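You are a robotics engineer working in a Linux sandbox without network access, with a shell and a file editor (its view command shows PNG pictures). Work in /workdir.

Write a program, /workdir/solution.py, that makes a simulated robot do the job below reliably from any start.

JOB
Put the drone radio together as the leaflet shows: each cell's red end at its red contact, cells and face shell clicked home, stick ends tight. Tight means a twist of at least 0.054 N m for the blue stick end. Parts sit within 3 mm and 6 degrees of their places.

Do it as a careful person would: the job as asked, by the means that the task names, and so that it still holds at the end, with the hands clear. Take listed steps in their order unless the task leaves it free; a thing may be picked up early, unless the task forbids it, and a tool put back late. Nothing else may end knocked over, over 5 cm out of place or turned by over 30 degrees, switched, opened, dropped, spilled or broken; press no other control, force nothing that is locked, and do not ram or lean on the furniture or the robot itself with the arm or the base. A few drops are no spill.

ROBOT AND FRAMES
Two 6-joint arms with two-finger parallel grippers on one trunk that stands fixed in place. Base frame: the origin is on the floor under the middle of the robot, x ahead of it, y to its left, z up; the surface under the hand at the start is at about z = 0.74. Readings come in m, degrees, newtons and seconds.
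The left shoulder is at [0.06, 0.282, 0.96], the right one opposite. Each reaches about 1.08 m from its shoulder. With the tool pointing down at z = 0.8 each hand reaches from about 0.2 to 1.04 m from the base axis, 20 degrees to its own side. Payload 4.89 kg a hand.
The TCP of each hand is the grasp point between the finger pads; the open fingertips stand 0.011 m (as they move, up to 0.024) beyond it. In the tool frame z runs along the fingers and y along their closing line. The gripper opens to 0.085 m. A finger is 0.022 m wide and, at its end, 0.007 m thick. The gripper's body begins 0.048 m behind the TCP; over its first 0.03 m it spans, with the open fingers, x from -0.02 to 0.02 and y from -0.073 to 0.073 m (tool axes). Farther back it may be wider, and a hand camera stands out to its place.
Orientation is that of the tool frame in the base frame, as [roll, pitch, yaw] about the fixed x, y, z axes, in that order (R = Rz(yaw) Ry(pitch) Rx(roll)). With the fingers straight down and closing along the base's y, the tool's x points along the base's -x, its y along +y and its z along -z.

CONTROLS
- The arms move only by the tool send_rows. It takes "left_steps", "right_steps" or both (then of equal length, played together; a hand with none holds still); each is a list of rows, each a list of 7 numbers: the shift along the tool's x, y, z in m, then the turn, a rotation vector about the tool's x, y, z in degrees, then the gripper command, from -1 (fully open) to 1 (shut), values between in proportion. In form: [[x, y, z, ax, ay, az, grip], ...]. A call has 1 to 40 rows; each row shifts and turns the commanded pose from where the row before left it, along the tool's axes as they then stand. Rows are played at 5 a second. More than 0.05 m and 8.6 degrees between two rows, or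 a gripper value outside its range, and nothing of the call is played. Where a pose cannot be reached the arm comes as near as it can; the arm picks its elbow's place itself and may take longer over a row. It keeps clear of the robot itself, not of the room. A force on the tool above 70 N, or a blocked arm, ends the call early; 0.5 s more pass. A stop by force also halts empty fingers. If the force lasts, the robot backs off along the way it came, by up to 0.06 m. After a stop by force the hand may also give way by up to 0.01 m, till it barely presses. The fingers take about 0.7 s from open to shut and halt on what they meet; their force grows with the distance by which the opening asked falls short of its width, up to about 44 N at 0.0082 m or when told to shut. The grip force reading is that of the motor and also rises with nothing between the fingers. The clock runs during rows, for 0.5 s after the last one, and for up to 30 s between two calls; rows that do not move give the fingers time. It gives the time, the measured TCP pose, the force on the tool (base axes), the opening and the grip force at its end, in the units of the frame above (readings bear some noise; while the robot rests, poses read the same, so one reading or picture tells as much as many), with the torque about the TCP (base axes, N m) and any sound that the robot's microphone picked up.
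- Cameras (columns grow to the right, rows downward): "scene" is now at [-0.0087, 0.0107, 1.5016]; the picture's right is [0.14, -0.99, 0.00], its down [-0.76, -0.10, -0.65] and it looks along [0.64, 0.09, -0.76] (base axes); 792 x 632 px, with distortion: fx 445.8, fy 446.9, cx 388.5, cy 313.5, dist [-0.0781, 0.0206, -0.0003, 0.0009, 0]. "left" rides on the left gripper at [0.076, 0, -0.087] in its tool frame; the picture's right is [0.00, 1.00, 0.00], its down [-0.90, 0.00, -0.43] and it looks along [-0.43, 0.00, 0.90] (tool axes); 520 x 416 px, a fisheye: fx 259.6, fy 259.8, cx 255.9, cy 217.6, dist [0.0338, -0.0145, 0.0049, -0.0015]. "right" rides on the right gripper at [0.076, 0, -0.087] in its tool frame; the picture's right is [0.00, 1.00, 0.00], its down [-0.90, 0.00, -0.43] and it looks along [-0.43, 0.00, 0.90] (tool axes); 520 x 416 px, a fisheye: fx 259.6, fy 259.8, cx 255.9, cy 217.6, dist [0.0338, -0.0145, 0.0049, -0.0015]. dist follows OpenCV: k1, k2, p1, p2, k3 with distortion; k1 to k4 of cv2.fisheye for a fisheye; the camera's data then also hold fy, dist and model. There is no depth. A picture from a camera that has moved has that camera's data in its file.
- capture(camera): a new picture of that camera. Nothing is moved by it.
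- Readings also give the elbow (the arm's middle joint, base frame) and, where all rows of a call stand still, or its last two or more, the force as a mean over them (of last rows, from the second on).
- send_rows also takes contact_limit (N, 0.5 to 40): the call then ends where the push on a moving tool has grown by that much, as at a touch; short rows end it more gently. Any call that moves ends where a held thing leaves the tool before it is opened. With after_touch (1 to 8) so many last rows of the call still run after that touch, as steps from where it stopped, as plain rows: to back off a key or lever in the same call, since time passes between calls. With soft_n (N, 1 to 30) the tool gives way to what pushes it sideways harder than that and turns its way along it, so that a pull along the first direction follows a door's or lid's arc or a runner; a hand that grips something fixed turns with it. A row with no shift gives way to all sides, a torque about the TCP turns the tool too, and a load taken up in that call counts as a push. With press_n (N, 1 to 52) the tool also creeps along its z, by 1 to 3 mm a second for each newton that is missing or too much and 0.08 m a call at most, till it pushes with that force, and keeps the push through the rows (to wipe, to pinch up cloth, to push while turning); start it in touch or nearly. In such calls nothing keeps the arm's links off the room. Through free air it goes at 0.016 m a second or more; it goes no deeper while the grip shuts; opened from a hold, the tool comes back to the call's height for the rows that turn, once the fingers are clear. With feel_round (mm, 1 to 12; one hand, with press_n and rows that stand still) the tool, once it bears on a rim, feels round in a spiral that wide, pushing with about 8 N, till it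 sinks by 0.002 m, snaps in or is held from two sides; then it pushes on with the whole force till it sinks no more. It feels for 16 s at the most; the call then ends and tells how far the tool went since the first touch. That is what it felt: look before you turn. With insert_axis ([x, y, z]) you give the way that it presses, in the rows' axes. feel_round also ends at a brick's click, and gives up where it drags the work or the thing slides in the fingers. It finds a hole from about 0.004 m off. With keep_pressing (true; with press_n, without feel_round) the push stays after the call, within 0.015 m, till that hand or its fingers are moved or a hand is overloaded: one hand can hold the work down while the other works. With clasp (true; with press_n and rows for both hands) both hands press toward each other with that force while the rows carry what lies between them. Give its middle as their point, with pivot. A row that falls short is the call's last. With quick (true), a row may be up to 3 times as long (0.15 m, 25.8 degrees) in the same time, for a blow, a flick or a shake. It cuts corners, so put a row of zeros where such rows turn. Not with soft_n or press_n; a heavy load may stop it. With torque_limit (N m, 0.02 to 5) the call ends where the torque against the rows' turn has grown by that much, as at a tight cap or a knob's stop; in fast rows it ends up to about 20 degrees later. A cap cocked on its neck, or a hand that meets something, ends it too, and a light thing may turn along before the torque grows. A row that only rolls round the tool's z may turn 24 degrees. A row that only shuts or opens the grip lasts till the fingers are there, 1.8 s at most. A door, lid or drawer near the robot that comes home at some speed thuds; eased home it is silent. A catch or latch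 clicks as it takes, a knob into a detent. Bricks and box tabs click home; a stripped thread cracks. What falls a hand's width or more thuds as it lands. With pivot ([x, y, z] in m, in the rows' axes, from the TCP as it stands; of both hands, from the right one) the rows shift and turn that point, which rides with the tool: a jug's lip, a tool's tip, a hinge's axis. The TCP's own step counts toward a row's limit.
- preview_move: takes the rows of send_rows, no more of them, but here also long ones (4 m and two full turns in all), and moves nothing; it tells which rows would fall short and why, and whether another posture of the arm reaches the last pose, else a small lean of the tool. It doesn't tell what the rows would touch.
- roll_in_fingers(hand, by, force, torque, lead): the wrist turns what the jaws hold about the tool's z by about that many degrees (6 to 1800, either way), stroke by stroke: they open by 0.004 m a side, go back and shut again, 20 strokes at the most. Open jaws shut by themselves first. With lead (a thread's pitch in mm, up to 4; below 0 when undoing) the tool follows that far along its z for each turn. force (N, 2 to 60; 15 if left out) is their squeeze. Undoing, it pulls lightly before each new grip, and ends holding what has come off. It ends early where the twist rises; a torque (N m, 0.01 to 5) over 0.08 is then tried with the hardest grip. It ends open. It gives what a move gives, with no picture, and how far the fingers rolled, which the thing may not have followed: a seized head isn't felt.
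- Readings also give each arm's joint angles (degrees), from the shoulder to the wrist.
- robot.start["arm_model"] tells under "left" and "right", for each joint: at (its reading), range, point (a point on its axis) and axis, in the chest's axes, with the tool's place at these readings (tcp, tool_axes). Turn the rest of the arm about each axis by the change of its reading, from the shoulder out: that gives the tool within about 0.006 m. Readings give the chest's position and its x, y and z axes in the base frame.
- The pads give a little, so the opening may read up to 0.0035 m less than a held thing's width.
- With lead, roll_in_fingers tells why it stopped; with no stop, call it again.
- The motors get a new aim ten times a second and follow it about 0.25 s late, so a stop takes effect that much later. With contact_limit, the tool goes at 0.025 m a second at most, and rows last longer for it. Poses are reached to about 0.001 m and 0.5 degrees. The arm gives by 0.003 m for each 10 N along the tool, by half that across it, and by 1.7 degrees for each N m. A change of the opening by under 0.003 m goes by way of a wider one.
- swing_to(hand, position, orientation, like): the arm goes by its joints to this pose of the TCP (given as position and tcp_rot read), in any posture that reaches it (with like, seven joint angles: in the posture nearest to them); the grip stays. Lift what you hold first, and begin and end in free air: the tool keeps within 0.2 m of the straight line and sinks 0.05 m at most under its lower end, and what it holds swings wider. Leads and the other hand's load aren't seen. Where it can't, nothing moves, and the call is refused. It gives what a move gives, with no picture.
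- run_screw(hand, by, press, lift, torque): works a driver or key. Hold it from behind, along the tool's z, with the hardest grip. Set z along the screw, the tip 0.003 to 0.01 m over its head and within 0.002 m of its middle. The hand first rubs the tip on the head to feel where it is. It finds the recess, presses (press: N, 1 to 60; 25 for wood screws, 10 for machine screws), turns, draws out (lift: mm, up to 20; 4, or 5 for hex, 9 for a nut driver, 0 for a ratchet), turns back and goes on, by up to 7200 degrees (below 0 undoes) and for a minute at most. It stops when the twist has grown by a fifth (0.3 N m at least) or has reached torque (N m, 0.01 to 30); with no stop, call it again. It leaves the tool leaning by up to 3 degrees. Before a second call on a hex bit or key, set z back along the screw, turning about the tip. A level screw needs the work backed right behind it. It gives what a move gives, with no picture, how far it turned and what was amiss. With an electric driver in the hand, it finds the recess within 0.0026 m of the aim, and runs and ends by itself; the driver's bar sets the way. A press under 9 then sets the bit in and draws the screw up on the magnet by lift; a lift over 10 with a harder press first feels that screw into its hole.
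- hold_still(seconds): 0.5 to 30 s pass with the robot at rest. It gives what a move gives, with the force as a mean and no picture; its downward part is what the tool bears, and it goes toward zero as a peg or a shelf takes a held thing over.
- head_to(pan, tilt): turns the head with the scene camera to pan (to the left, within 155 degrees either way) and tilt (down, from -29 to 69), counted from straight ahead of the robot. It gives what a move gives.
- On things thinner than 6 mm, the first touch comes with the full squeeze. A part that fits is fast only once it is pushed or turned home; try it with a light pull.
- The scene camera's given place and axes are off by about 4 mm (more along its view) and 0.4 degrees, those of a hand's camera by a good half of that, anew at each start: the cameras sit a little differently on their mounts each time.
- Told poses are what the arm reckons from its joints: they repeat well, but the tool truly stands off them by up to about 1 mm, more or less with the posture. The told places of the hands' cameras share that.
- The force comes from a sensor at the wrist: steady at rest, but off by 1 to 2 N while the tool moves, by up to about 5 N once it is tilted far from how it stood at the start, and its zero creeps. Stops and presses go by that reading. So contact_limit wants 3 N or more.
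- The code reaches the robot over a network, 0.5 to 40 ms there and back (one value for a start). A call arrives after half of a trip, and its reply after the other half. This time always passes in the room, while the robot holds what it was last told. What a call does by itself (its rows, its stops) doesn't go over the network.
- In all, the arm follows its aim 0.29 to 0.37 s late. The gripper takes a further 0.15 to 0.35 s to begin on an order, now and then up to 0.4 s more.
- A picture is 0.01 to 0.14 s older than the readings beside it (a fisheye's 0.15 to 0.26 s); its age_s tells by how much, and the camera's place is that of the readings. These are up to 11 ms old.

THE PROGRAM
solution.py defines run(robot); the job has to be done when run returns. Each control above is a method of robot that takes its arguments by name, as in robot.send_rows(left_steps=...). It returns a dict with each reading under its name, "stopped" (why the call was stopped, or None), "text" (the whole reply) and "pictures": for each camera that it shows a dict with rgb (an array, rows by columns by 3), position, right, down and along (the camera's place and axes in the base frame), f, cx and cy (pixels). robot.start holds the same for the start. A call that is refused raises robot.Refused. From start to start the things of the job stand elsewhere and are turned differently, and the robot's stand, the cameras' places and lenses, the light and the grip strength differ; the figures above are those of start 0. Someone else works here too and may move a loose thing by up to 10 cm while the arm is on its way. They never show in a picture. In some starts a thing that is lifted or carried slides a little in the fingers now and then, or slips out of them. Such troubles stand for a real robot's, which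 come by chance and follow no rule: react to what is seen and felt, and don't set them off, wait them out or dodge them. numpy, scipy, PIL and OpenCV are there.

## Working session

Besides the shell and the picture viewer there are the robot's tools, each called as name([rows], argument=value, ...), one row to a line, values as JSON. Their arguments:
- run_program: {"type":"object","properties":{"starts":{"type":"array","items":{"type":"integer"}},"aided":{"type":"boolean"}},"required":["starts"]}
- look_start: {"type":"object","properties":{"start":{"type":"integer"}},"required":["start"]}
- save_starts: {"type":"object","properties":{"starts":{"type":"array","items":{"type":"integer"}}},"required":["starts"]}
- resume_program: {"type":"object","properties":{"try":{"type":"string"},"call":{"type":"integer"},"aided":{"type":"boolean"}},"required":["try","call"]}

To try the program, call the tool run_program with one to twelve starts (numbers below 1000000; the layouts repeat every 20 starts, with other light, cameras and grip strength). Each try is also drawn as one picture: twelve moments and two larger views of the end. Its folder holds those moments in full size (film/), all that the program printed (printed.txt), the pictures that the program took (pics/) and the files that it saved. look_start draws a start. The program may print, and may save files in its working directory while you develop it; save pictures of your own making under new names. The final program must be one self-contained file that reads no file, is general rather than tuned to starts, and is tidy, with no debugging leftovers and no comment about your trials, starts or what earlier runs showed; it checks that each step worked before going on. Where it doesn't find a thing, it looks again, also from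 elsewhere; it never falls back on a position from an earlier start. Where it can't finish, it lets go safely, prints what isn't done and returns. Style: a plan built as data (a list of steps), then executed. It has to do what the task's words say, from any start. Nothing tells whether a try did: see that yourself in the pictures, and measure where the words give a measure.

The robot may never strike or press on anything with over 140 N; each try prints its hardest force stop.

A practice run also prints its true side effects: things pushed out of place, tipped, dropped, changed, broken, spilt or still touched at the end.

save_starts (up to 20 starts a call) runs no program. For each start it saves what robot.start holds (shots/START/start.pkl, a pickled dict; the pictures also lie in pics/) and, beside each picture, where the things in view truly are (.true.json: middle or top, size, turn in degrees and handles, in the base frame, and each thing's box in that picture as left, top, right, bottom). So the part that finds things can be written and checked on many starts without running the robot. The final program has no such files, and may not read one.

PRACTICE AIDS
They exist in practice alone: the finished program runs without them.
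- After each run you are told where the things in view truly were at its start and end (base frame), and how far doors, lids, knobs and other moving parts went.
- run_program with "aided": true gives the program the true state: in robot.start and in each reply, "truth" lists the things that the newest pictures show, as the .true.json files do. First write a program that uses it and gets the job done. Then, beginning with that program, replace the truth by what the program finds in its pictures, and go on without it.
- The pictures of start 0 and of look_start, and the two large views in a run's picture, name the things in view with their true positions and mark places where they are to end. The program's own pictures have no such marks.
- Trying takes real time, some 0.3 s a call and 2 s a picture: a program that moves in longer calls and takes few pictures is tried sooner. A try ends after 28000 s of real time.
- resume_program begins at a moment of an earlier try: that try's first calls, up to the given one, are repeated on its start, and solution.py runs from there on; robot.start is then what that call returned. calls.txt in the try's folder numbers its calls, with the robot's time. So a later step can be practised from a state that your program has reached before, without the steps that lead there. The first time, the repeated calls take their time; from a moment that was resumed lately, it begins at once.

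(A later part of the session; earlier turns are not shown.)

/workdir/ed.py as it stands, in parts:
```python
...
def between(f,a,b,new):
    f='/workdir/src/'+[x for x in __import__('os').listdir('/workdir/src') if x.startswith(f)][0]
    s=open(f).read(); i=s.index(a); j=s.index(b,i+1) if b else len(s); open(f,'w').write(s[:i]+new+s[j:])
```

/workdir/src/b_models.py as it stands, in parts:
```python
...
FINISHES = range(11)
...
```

```bash
tail -n +44 /tmp/bash_jobs.1000/7d1877f7b54a/stdout | grep -v "'two"
```

```text
cal    n  34 q [0.86 0.87 0.89 0.95] mean [-0.09  0.09 -0.02] e50/95/99/max [0.6  1.27 1.42 1.44] yaw95 [0.57 0.83] off3>1.2mm 0.000 false q>.45 0.000 max 0.00
cell   n 112 q [0.66 0.7  0.74 0.92] mean [-0.07 -0.05 -0.01] e50/95/99/max [0.43 1.12 1.4  1.53] yaw95 [0.24 0.84] off3>1.2mm 0.045 false q>.45 0.027 max 0.63
gimbal n  99 q [0.55 0.56 0.78 0.9 ] mean [-0.04 -0.08 -0.01] e50/95/99/max [0.28 0.66 0.85 0.9 ] yaw95 [0.11 0.77] off3>1.2mm 0.000 false q>.45 0.000 max 0.38
face   n  33 q [0.67 0.69 0.75 0.87] mean [-0.    0.11 -0.01] e50/95/99/max [0.53 1.15 1.34 1.42] yaw95 [0.6  0.98] off3>1.2mm 0.030 false q>.45 0.000 max 0.28
end    n  43 q [0.95 0.95 0.98 1.  ] mean [ 0.05 -0.08 -0.03] e50/95/99/max [0.27 0.59 0.69 0.72] yaw95 [0.26 0.63] off3>1.2mm 0.000 false q>.45 0.000 max 0.29
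two    n 280 q [0.69 0.73 0.8  0.91] mean [-0.1   0.12  0.05] e50/95/99/max [0.77 1.44 1.64 1.83] yaw95 [0.8  1.54] off3>1.2mm 0.000 false q>.45 0.000 max 0.00
twoF   n  52 q [0.95 0.95 0.97 1.  ] mean [-0.16 -0.2  -0.02] e50/95/99/max [0.76 1.32 1.59 1.8 ] yaw95 [0.69 0.73] off3>1.2mm 0.000 false q>.45 0.000 max 0.00
('043_start555', 'cell', 208) [ 0.83 -0.76 -1.19 -0.84  1.41  0.07]
('043_start555', 'cell', 210) [ 0.81 -0.61 -1.23 -0.8   1.37  0.  ]
('044_start551', 'cell', 59) [0.97 0.37 1.27 0.22 1.32 0.  ]
('044_start567', 'cell', 103) [ 0.92  1.39 -0.64 -0.02  1.53  0.  ]
('045_start578', 'face', 261) [ 0.89  1.1  -0.9   0.22  1.42  0.09]
real	5m2.227s
```

```bash
cd /workdir; python - <<'E'
from ed import *
between('b_',"FINISHES = range(11)","SKIN = ","""FINISHES = range(11)
RED, GREEN, BLUE, RING, STEEL, BOARD, WALL, BLACK, GLOSS, WHITE, NONE = FINISHES
EDGE_MIX = np.array([[1, -1, 0], [-1, 1, 0], [-1, 0, 1], [0, 0, 1], [0, 0, 0], [-0.5, 1, 0],
                     [-1.5, 0, 0.9], [-1, 0, 0], [-1, 0, 0], [0, 0, 1], [0, 0, 0]], np.float32)
SHADE_OF = np.array([RED, GREEN, BLUE, WHITE, STEEL, GREEN, BLACK, BLACK, BLACK, WHITE, NONE])

# On a toppled gimbal the polished ring shows white where it faces up, and the black case may shine.
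ON_ITS_SIDE = np.array([RED, GREEN, BLUE, STEEL, RING, BOARD, WALL, GLOSS, GLOSS, WHITE, NONE])

""")
E
./build.sh dev; cp lib.py /tmp/lib1.py; sed -n 1,18p src/b_models.py; (python /tmp/evr.py lib1 '0[23][0359]' > /tmp/evr1.txt 2>&1 &) ; sleep 1
```

```text
# ---------------------------------------------------------------------------------------------
# Solid models
# ---------------------------------------------------------------------------------------------

# Where two finishes meet, the one listed first tells how the edge looks: its side is the higher
# one in the given mix of red, green and blue. Polished steel mirrors its surroundings.
FINISHES = range(11)
RED, GREEN, BLUE, RING, STEEL, BOARD, WALL, BLACK, GLOSS, WHITE, NONE = FINISHES
EDGE_MIX = np.array([[1, -1, 0], [-1, 1, 0], [-1, 0, 1], [0, 0, 1], [0, 0, 0], [-0.5, 1, 0],
                     [-1.5, 0, 0.9], [-1, 0, 0], [-1, 0, 0], [0, 0, 1], [0, 0, 0]], np.float32)
SHADE_OF = np.array([RED, GREEN, BLUE, WHITE, STEEL, GREEN, BLACK, BLACK, BLACK, WHITE, NONE])

# On a toppled gimbal the polished ring shows white where it faces up, and the black case may shine.
ON_ITS_SIDE = np.array([RED, GREEN, BLUE, STEEL, RING, BOARD, WALL, GLOSS, GLOSS, WHITE, NONE])

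SKIN = 0.5 * MM  # by how much the parts are bigger than they look

Solid = namedtuple('Solid', 'finish round centre half traced')
```

run_program(starts=[576,556,236,244,596,604,616,603,611,615], aided=true)

```text
start 576: the program ran to its end; ended at 902 s after 360 calls; force stops 0; side effects: none; picture: runs/046_start576/film.png
truly, at the start (base frame, m): radio back shell middle [0.674, 0.152, 0.751], turned 104.0 degrees; stick gimbal middle [0.464, -0.047, 0.762], turned -87.0 degrees; stick gimbal middle [0.65, -0.004, 0.762], turned -152.0 degrees; lithium cell middle [0.464, 0.161, 0.752], turned -180.0 degrees; lithium cell middle [0.55, -0.002, 0.749], turned -73.0 degrees; radio face shell middle [0.642, 0.399, 0.757], turned -65.0 degrees; blue stick end middle [0.689, -0.181, 0.749], turned 162.0 degrees; blue stick end middle [0.727, -0.048, 0.749], turned -63.0 degrees; yellow plug middle [0.625, -0.28, 0.746], turned -180.0 degrees; red plug middle [0.57, -0.222, 0.746], turned -180.0 degrees; radio leaflet middle [0.894, 0.182, 0.873], turned -89.0 degrees; blue plug middle [0.515, -0.267, 0.746], turned -180.0 degrees; wiring chart middle [0.94, -0.45, 0.923], turned -90.0 degrees; purple spacer middle [0.688, 0.561, 0.763], turned -90.0 degrees; purple spacer middle [0.638, 0.561, 0.763], turned -90.0 degrees; purple spacer middle [0.588, 0.561, 0.763], turned -90.0 degrees
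truly, at the end (base frame, m): radio back shell middle [0.673, 0.152, 0.751], turned 104.0 degrees; stick gimbal middle [0.674, 0.103, 0.766], turned -77.0 degrees; stick gimbal middle [0.651, 0.196, 0.766], turned -167.0 degrees; radio face shell middle [0.684, 0.155, 0.771], turned 104.0 degrees; blue stick end middle [0.674, 0.103, 0.79], turned 170.0 degrees; blue stick end middle [0.651, 0.196, 0.79], turned -57.0 degrees; purple spacer middle [0.538, 0.561, 0.763], turned -90.0 degrees; brass thumb nut middle [0.538, 0.609, 0.753], turned -90.0 degrees; purple spacer middle [0.588, 0.561, 0.763], turned -90.0 degrees; brass thumb nut middle [0.588, 0.609, 0.753], turned -90.0 degrees; orange motor arm middle [0.533, 0.724, 0.757], turned -90.0 degrees; purple spacer middle [0.638, 0.561, 0.763], turned -90.0 degrees; brass thumb nut middle [0.638, 0.609, 0.753], turned -90.0 degrees; peg board middle [0.638, 0.585, 0.747], turned -90.0 degrees; silver motor arm middle [0.598, 0.724, 0.757], turned -90.0 degrees

start 556: the program ran to its end; ended at 730 s after 283 calls; force stops 0; side effects: none; picture: runs/046_start556/film.png
truly, at the start (base frame, m): radio back shell middle [0.674, 0.152, 0.751], turned 104.0 degrees; stick gimbal middle [0.464, -0.047, 0.762], turned -87.0 degrees; stick gimbal middle [0.65, -0.004, 0.762], turned -152.0 degrees; lithium cell middle [0.464, 0.16, 0.752], turned -180.0 degrees; lithium cell middle [0.55, -0.003, 0.749], turned -73.0 degrees; radio face shell middle [0.642, 0.399, 0.757], turned -65.0 degrees; blue stick end middle [0.689, -0.181, 0.749], turned 162.0 degrees; blue stick end middle [0.727, -0.048, 0.749], turned -63.0 degrees; red plug middle [0.57, -0.222, 0.746], turned 180.0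 degrees; peg block middle [0.62, -0.085, 0.747], turned -90.0 degrees; green plug middle [0.46, -0.23, 0.746], turned 180.0 degrees; blue plug middle [0.515, -0.267, 0.746], turned 180.0 degrees; yellow plug middle [0.625, -0.28, 0.746], turned 180.0 degrees; purple spacer middle [0.638, 0.561, 0.763], turned -90.0 degrees; purple spacer middle [0.688, 0.561, 0.763], turned -90.0 degrees; purple spacer middle [0.588, 0.561, 0.763], turned -90.0 degrees
truly, at the end (base frame, m): radio back shell middle [0.674, 0.151, 0.751], turned 104.0 degrees; stick gimbal middle [0.674, 0.101, 0.766], turned -77.0 degrees; stick gimbal middle [0.652, 0.195, 0.766], turned -167.0 degrees; radio face shell middle [0.684, 0.153, 0.771], turned 104.0 degrees; blue stick end middle [0.674, 0.101, 0.79], turned 165.0 degrees; blue stick end middle [0.652, 0.195, 0.79], turned -64.0 degrees; purple spacer middle [0.538, 0.561, 0.763], turned -90.0 degrees; brass thumb nut middle [0.538, 0.609, 0.753], turned -90.0 degrees; purple spacer middle [0.588, 0.561, 0.763], turned -90.0 degrees; brass thumb nut middle [0.588, 0.609, 0.753], turned -90.0 degrees; orange motor arm middle [0.533, 0.724, 0.757], turned -90.0 degrees; purple spacer middle [0.638, 0.561, 0.763], turned -90.0 degrees; brass thumb nut middle [0.638, 0.609, 0.753], turned -90.0 degrees; peg board middle [0.638, 0.585, 0.747], turned -90.0 degrees

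start 236: the program ran to its end; ended at 788 s after 306 calls; force stops 0; side effects: none; picture: runs/046_start236/film.png
truly, at the start (base frame, m): radio back shell middle [0.674, 0.152, 0.751], turned 104.0 degrees; stick gimbal middle [0.464, -0.047, 0.762], turned -87.0 degrees; stick gimbal middle [0.65, -0.004, 0.762], turned -152.0 degrees; lithium cell middle [0.464, 0.16, 0.752], turned -180.0 degrees; lithium cell middle [0.55, -0.003, 0.749], turned -73.0 degrees; radio face shell middle [0.642, 0.399, 0.757], turned -65.0 degrees; blue stick end middle [0.689, -0.181, 0.749], turned 162.0 degrees; blue stick end middle [0.727, -0.048, 0.749], turned -63.0 degrees; red plug middle [0.57, -0.222, 0.746], turned 180.0 degrees; yellow plug middle [0.625, -0.28, 0.746], turned 180.0 degrees; blue plug middle [0.515, -0.267, 0.746], turned 180.0 degrees; peg block middle [0.62, -0.085, 0.747], turned -90.0 degrees; green plug middle [0.46, -0.23, 0.746], turned 180.0 degrees; cell rest middle [0.482, 0.11, 0.749], turned -91.0 degrees; radio leaflet middle [0.894, 0.182, 0.873], turned -89.0 degrees; purple spacer middle [0.588, 0.561, 0.763], turned -90.0 degrees
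truly, at the end (base frame, m): radio back shell middle [0.673, 0.15, 0.751], turned 104.0 degrees; stick gimbal middle [0.673, 0.101, 0.766], turned -78.0 degrees; stick gimbal middle [0.651, 0.194, 0.766], turned -167.0 degrees; radio face shell middle [0.683, 0.153, 0.771], turned 103.0 degrees; blue stick end middle [0.673, 0.101, 0.79], turned 165.0 degrees; blue stick end middle [0.651, 0.194, 0.79], turned -65.0 degrees; purple spacer middle [0.538, 0.561, 0.763], turned -90.0 degrees; brass thumb nut middle [0.538, 0.609, 0.753], turned -90.0 degrees; purple spacer middle [0.588, 0.561, 0.763], turned -90.0 degrees; brass thumb nut middle [0.588, 0.609, 0.753], turned -90.0 degrees; orange motor arm middle [0.533, 0.724, 0.757], turned -90.0 degrees; purple spacer middle [0.638, 0.561, 0.763], turned -90.0 degrees; brass thumb nut middle [0.638, 0.609, 0.753], turned -90.0 degrees; peg board middle [0.638, 0.585, 0.747], turned -90.0 degrees

start 244: the program ran to its end; ended at 670 s after 254 calls; force stops 0; side effects: none; picture: runs/046_start244/film.png
truly, at the start (base frame, m): radio back shell middle [0.723, 0.15, 0.751], turned -67.0 degrees; stick gimbal middle [0.588, 0.033, 0.762], turned -93.0 degrees; stick gimbal middle [0.726, -0.14, 0.762], turned 170.0 degrees; lithium cell middle [0.522, 0.398, 0.749], turned -94.0 degrees; lithium cell middle [0.512, 0.125, 0.751], turned -7.0 degrees; radio face shell middle [0.667, 0.379, 0.757], turned -118.0 degrees; blue stick end middle [0.537, -0.071, 0.749], turned -32.0 degrees; blue stick end middle [0.707, -0.01, 0.749], turned -124.0 degrees; cell rest middle [0.563, 0.171, 0.749], turned -108.0 degrees; green plug middle [0.51, -0.18, 0.746], turned 180.0 degrees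; blue plug middle [0.565, -0.217, 0.746], turned 180.0 degrees; red plug middle [0.62, -0.172, 0.746], turned 180.0 degrees; yellow plug middle [0.675, -0.23, 0.746], turned 180.0 degrees; peg block middle [0.67, -0.035, 0.747], turned -90.0 degrees; radio leaflet middle [0.969, 0.193, 0.873], turned -85.0 degrees
truly, at the end (base frame, m): radio back shell middle [0.721, 0.148, 0.751], turned -68.0 degrees; stick gimbal middle [0.714, 0.197, 0.766], turned -69.0 degrees; stick gimbal middle [0.75, 0.108, 0.766], turned -159.0 degrees; radio face shell middle [0.712, 0.144, 0.771], turned -68.0 degrees; blue stick end middle [0.714, 0.197, 0.79], turned -40.0 degrees; blue stick end middle [0.75, 0.108, 0.79], turned -128.0 degrees; purple spacer middle [0.588, 0.611, 0.763], turned -90.0 degrees; brass thumb nut middle [0.588, 0.659, 0.753], turned -90.0 degrees; purple spacer middle [0.638, 0.611, 0.763], turned -90.0 degrees

start 596: the program ran to its end; ended at 844 s after 335 calls; force stops 0; side effects: none; picture: runs/046_start596/film.png
truly, at the start (base frame, m): radio back shell middle [0.674, 0.152, 0.751], turned 104.0 degrees; stick gimbal middle [0.464, -0.047, 0.762], turned -87.0 degrees; stick gimbal middle [0.65, -0.004, 0.762], turned -152.0 degrees; lithium cell middle [0.464, 0.16, 0.752], turned -180.0 degrees; lithium cell middle [0.55, -0.003, 0.749], turned -73.0 degrees; radio face shell middle [0.642, 0.399, 0.757], turned -65.0 degrees; blue stick end middle [0.689, -0.181, 0.749], turned 162.0 degrees; blue stick end middle [0.727, -0.048, 0.749], turned -63.0 degrees; red plug middle [0.57, -0.222, 0.746], turned 180.0 degrees; green plug middle [0.46, -0.23, 0.746], turned 180.0 degrees; blue plug middle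 [0.515, -0.267, 0.746], turned 180.0 degrees; peg block middle [0.62, -0.085, 0.747], turned -90.0 degrees; yellow plug middle [0.625, -0.28, 0.746], turned 180.0 degrees; cell rest middle [0.482, 0.11, 0.749], turned -91.0 degrees; purple spacer middle [0.538, 0.561, 0.763], turned -90.0 degrees; purple spacer middle [0.588, 0.561, 0.763], turned -90.0 degrees
truly, at the end (base frame, m): radio back shell middle [0.682, 0.151, 0.751], turned 101.0 degrees; stick gimbal middle [0.68, 0.101, 0.766], turned -80.0 degrees; stick gimbal middle [0.662, 0.195, 0.766], turned -170.0 degrees; radio face shell middle [0.693, 0.153, 0.771], turned 101.0 degrees; blue stick end middle [0.68, 0.101, 0.79], turned 167.0 degrees; blue stick end middle [0.662, 0.195, 0.79], turned -78.0 degrees; purple spacer middle [0.538, 0.561, 0.763], turned -90.0 degrees; brass thumb nut middle [0.538, 0.609, 0.753], turned -90.0 degrees; purple spacer middle [0.588, 0.561, 0.763], turned -90.0 degrees; brass thumb nut middle [0.588, 0.609, 0.753], turned -90.0 degrees; orange motor arm middle [0.533, 0.724, 0.757], turned -90.0 degrees; purple spacer middle [0.638, 0.561, 0.763], turned -90.0 degrees; brass thumb nut middle [0.638, 0.609, 0.753], turned -90.0 degrees; peg board middle [0.638, 0.585, 0.747], turned -90.0 degrees; silver motor arm middle [0.598, 0.724, 0.757], turned -90.0 degrees

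start 604: the program ran to its end; ended at 860 s after 318 calls; force stops 1, the hardest at 70 N; side effects: none; picture: runs/046_start604/film.png
truly, at the start (base frame, m): radio back shell middle [0.723, 0.15, 0.751], turned -67.0 degrees; stick gimbal middle [0.588, 0.033, 0.762], turned -93.0 degrees; stick gimbal middle [0.726, -0.14, 0.762], turned 170.0 degrees; lithium cell middle [0.522, 0.398, 0.749], turned -94.0 degrees; lithium cell middle [0.512, 0.125, 0.751], turned -7.0 degrees; radio face shell middle [0.667, 0.379, 0.757], turned -118.0 degrees; blue stick end middle [0.537, -0.071, 0.749], turned -32.0 degrees; blue stick end middle [0.707, -0.01, 0.749], turned -124.0 degrees; cell rest middle [0.563, 0.171, 0.749], turned -108.0 degrees; yellow plug middle [0.675, -0.23, 0.746], turned 180.0 degrees; red plug middle [0.62, -0.172, 0.746], turned 180.0 degrees; blue plug middle [0.565, -0.217, 0.746], turned 180.0 degrees; green plug middle [0.51, -0.18, 0.746], turned 180.0 degrees; peg block middle [0.67, -0.035, 0.747], turned -90.0 degrees; radio leaflet middle [0.969, 0.193, 0.873], turned -85.0 degrees; purple spacer middle [0.638, 0.611, 0.763], turned -90.0 degrees
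truly, at the end (base frame, m): radio back shell middle [0.722, 0.148, 0.751], turned -67.0 degrees; stick gimbal middle [0.714, 0.197, 0.766], turned -68.0 degrees; stick gimbal middle [0.752, 0.108, 0.766], turned -158.0 degrees; radio face shell middle [0.713, 0.144, 0.771], turned -67.0 degrees; blue stick end middle [0.714, 0.197, 0.79], turned -36.0 degrees; blue stick end middle [0.752, 0.108, 0.79], turned -129.0 degrees; purple spacer middle [0.588, 0.611, 0.763], turned -90.0 degrees; brass thumb nut middle [0.588, 0.659, 0.753], turned -90.0 degrees; purple spacer middle [0.638, 0.611, 0.763], turned -90.0 degrees

start 616: the program ran to its end; ended at 725 s after 283 calls; force stops 0; side effects: none; picture: runs/046_start616/film.png
truly, at the start (base frame, m): radio back shell middle [0.674, 0.152, 0.751], turned 104.0 degrees; stick gimbal middle [0.464, -0.047, 0.762], turned -87.0 degrees; stick gimbal middle [0.65, -0.004, 0.762], turned -152.0 degrees; lithium cell middle [0.464, 0.16, 0.752], turned -180.0 degrees; lithium cell middle [0.55, -0.003, 0.749], turned -73.0 degrees; radio face shell middle [0.642, 0.399, 0.757], turned -65.0 degrees; blue stick end middle [0.689, -0.181, 0.749], turned 162.0 degrees; blue stick end middle [0.727, -0.048, 0.749], turned -63.0 degrees; red plug middle [0.57, -0.222, 0.746], turned 180.0 degrees; peg block middle [0.62, -0.085, 0.747], turned -90.0 degrees; yellow plug middle [0.625, -0.28, 0.746], turned 180.0 degrees; blue plug middle [0.515, -0.267, 0.746], turned 180.0 degrees; green plug middle [0.46, -0.23, 0.746], turned 180.0 degrees; cell rest middle [0.482, 0.11, 0.749], turned -91.0 degrees; radio leaflet middle [0.894, 0.182, 0.873], turned -89.0 degrees; purple spacer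 middle [0.588, 0.561, 0.763], turned -90.0 degrees
truly, at the end (base frame, m): radio back shell middle [0.674, 0.153, 0.751], turned 104.0 degrees; stick gimbal middle [0.674, 0.104, 0.766], turned -77.0 degrees; stick gimbal middle [0.651, 0.197, 0.766], turned -167.0 degrees; radio face shell middle [0.684, 0.156, 0.771], turned 104.0 degrees; blue stick end middle [0.674, 0.104, 0.79], turned 167.0 degrees; blue stick end middle [0.651, 0.197, 0.79], turned -59.0 degrees; purple spacer middle [0.538, 0.561, 0.763], turned -90.0 degrees; brass thumb nut middle [0.538, 0.609, 0.753], turned -90.0 degrees; purple spacer middle [0.588, 0.561, 0.763], turned -90.0 degrees; brass thumb nut middle [0.588, 0.609, 0.753], turned -90.0 degrees; orange motor arm middle [0.533, 0.724, 0.757], turned -90.0 degrees; purple spacer middle [0.638, 0.561, 0.763], turned -90.0 degrees; brass thumb nut middle [0.638, 0.609, 0.753], turned -90.0 degrees; peg board middle [0.638, 0.585, 0.747], turned -90.0 degrees

start 603: the program ran to its end; ended at 675 s after 261 calls; force stops 0; side effects: none; picture: runs/046_start603/film.png
truly, at the start (base frame, m): radio back shell middle [0.701, 0.036, 0.751], turned -65.0 degrees; stick gimbal middle [0.557, -0.155, 0.762], turned -48.0 degrees; stick gimbal middle [0.863, -0.214, 0.762], turned 35.0 degrees; lithium cell middle [0.53, 0.243, 0.749], turned 16.0 degrees; lithium cell middle [0.509, -0.026, 0.751], turned -14.0 degrees; radio face shell middle [0.717, 0.283, 0.757], turned -73.0 degrees; blue stick end middle [0.669, -0.137, 0.749], turned 3.0 degrees; blue stick end middle [0.735, -0.121, 0.749], turned -105.0 degrees; green plug middle [0.51, -0.33, 0.746], turned 180.0 degrees; blue plug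 middle [0.565, -0.367, 0.746], turned 180.0 degrees; red plug middle [0.62, -0.322, 0.746], turned 180.0 degrees; yellow plug middle [0.675, -0.38, 0.746], turned 180.0 degrees; cell rest middle [0.536, 0.019, 0.749], turned -86.0 degrees; peg block middle [0.67, -0.185, 0.747], turned -90.0 degrees; purple spacer middle [0.588, 0.461, 0.763], turned -90.0 degrees; purple spacer middle [0.638, 0.461, 0.763], turned -90.0 degrees
truly, at the end (base frame, m): radio back shell middle [0.7, 0.036, 0.751], turned -66.0 degrees; stick gimbal middle [0.691, 0.084, 0.766], turned -67.0 degrees; stick gimbal middle [0.73, -0.003, 0.766], turned 24.0 degrees; radio face shell middle [0.69, 0.031, 0.771], turned -66.0 degrees; blue stick end middle [0.691, 0.084, 0.79], turned 2.0 degrees; blue stick end middle [0.73, -0.003, 0.79], turned -107.0 degrees; purple spacer middle [0.588, 0.461, 0.763], turned -90.0 degrees; brass thumb nut middle [0.588, 0.509, 0.753], turned -90.0 degrees; orange motor arm middle [0.583, 0.624, 0.757], turned -90.0 degrees; green plug middle [0.51, -0.33, 0.746], turned 180.0 degrees; blue plug middle [0.565, -0.367, 0.746], turned 180.0 degrees; purple spacer middle [0.638, 0.461, 0.763], turned -90.0 degrees; brass thumb nut middle [0.638, 0.509, 0.753], turned -90.0 degrees

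start 611: the program ran to its end; ended at 699 s after 272 calls; force stops 0; side effects: none; picture: runs/046_start611/film.png
truly, at the start (base frame, m): radio back shell middle [0.722, 0.121, 0.751], turned 8.0 degrees; stick gimbal middle [0.57, -0.138, 0.762], turned -85.0 degrees; stick gimbal middle [0.694, -0.16, 0.762], turned -153.0 degrees; lithium cell middle [0.536, 0.292, 0.749], turned -71.0 degrees; lithium cell middle [0.583, 0.181, 0.749], turned 86.0 degrees; radio face shell middle [0.71, 0.364, 0.757], turned 115.0 degrees; blue stick end middle [0.723, -0.007, 0.749], turned -154.0 degrees; blue stick end middle [0.792, -0.027, 0.749], turned -88.0 degrees; red plug middle [0.62, -0.222, 0.746], turned 180.0 degrees; peg block middle [0.67, -0.085, 0.747], turned -90.0 degrees; green plug middle [0.51, -0.23, 0.746], turned 180.0 degrees; blue plug middle [0.565, -0.267, 0.746], turned 180.0 degrees; yellow plug middle [0.675, -0.28, 0.746], turned 180.0 degrees; purple spacer middle [0.688, 0.561, 0.763], turned -90.0 degrees; purple spacer middle [0.638, 0.561, 0.763], turned -90.0 degrees; purple spacer middle [0.738, 0.561, 0.763], turned -90.0 degrees
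truly, at the end (base frame, m): radio back shell middle [0.723, 0.12, 0.751], turned 8.0 degrees; stick gimbal middle [0.674, 0.125, 0.766], turned -83.0 degrees; stick gimbal middle [0.769, 0.138, 0.766], turned -173.0 degrees; radio face shell middle [0.725, 0.11, 0.771], turned 8.0 degrees; blue stick end middle [0.769, 0.138, 0.79], turned -174.0 degrees; blue stick end middle [0.674, 0.125, 0.79], turned -96.0 degrees; purple spacer middle [0.588, 0.561, 0.763], turned -90.0 degrees; brass thumb nut middle [0.588, 0.609, 0.753], turned -90.0 degrees; purple spacer middle [0.638, 0.561, 0.763], turned -90.0 degrees; orange motor arm middle [0.583, 0.724, 0.757], turned -90.0 degrees; brass thumb nut middle [0.638, 0.609, 0.753], turned -90.0 degrees

start 615: the program ran to its end; ended at 1115 s after 480 calls; force stops 0; side effects: none; picture: runs/046_start615/film.png
truly, at the start (base frame, m): radio back shell middle [0.578, 0.048, 0.751], turned -96.0 degrees; stick gimbal middle [0.451, -0.117, 0.762], turned -179.0 degrees; stick gimbal middle [0.472, -0.193, 0.762], turned -151.0 degrees; lithium cell middle [0.417, 0.111, 0.751], turned -137.0 degrees; lithium cell middle [0.385, -0.011, 0.749], turned -132.0 degrees; radio face shell middle [0.547, 0.318, 0.757], turned -59.0 degrees; blue stick end middle [0.537, -0.125, 0.749], turned -45.0 degrees; blue stick end middle [0.642, -0.081, 0.759], turned -37.0 degrees; cell rest middle [0.45, 0.079, 0.749], turned -88.0 degrees; blue plug middle [0.465, -0.317, 0.746], turned 180.0 degrees; radio leaflet middle [0.828, 0.138, 0.873], turned -93.0 degrees; red plug middle [0.52, -0.272, 0.746], turned 180.0 degrees; yellow plug middle [0.575, -0.33, 0.746], turned 180.0 degrees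; green plug middle [0.41, -0.28, 0.746], turned 180.0 degrees; peg block middle [0.663, -0.097, 0.747], turned -104.0 degrees; purple spacer middle [0.538, 0.511, 0.763], turned -90.0 degrees
truly, at the end (base frame, m): radio back shell middle [0.577, 0.046, 0.751], turned -97.0 degrees; stick gimbal middle [0.594, 0.092, 0.766], turned 172.0 degrees; stick gimbal middle [0.582, -0.003, 0.766], turned 172.0 degrees; radio face shell middle [0.566, 0.047, 0.771], turned -97.0 degrees; blue stick end middle [0.594, 0.092, 0.79], turned -152.0 degrees; blue stick end middle [0.582, -0.003, 0.79], turned -45.0 degrees; purple spacer middle [0.488, 0.511, 0.763], turned -90.0 degrees; brass thumb nut middle [0.488, 0.559, 0.753], turned -90.0 degrees; purple spacer middle [0.538, 0.511, 0.763], turned -90.0 degrees; brass thumb nut middle [0.538, 0.559, 0.753], turned -90.0 degrees; orange motor arm middle [0.483, 0.674, 0.757], turned -90.0 degrees; purple spacer middle [0.588, 0.511, 0.763], turned -90.0 degrees; brass thumb nut middle [0.588, 0.559, 0.753], turned -90.0 degrees; silver motor arm middle [0.548, 0.674, 0.757], turned -90.0 degrees; blue plug middle [0.465, -0.317, 0.746], turned 180.0 degrees; peg board middle [0.588, 0.535, 0.747], turned -90.0 degrees
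```

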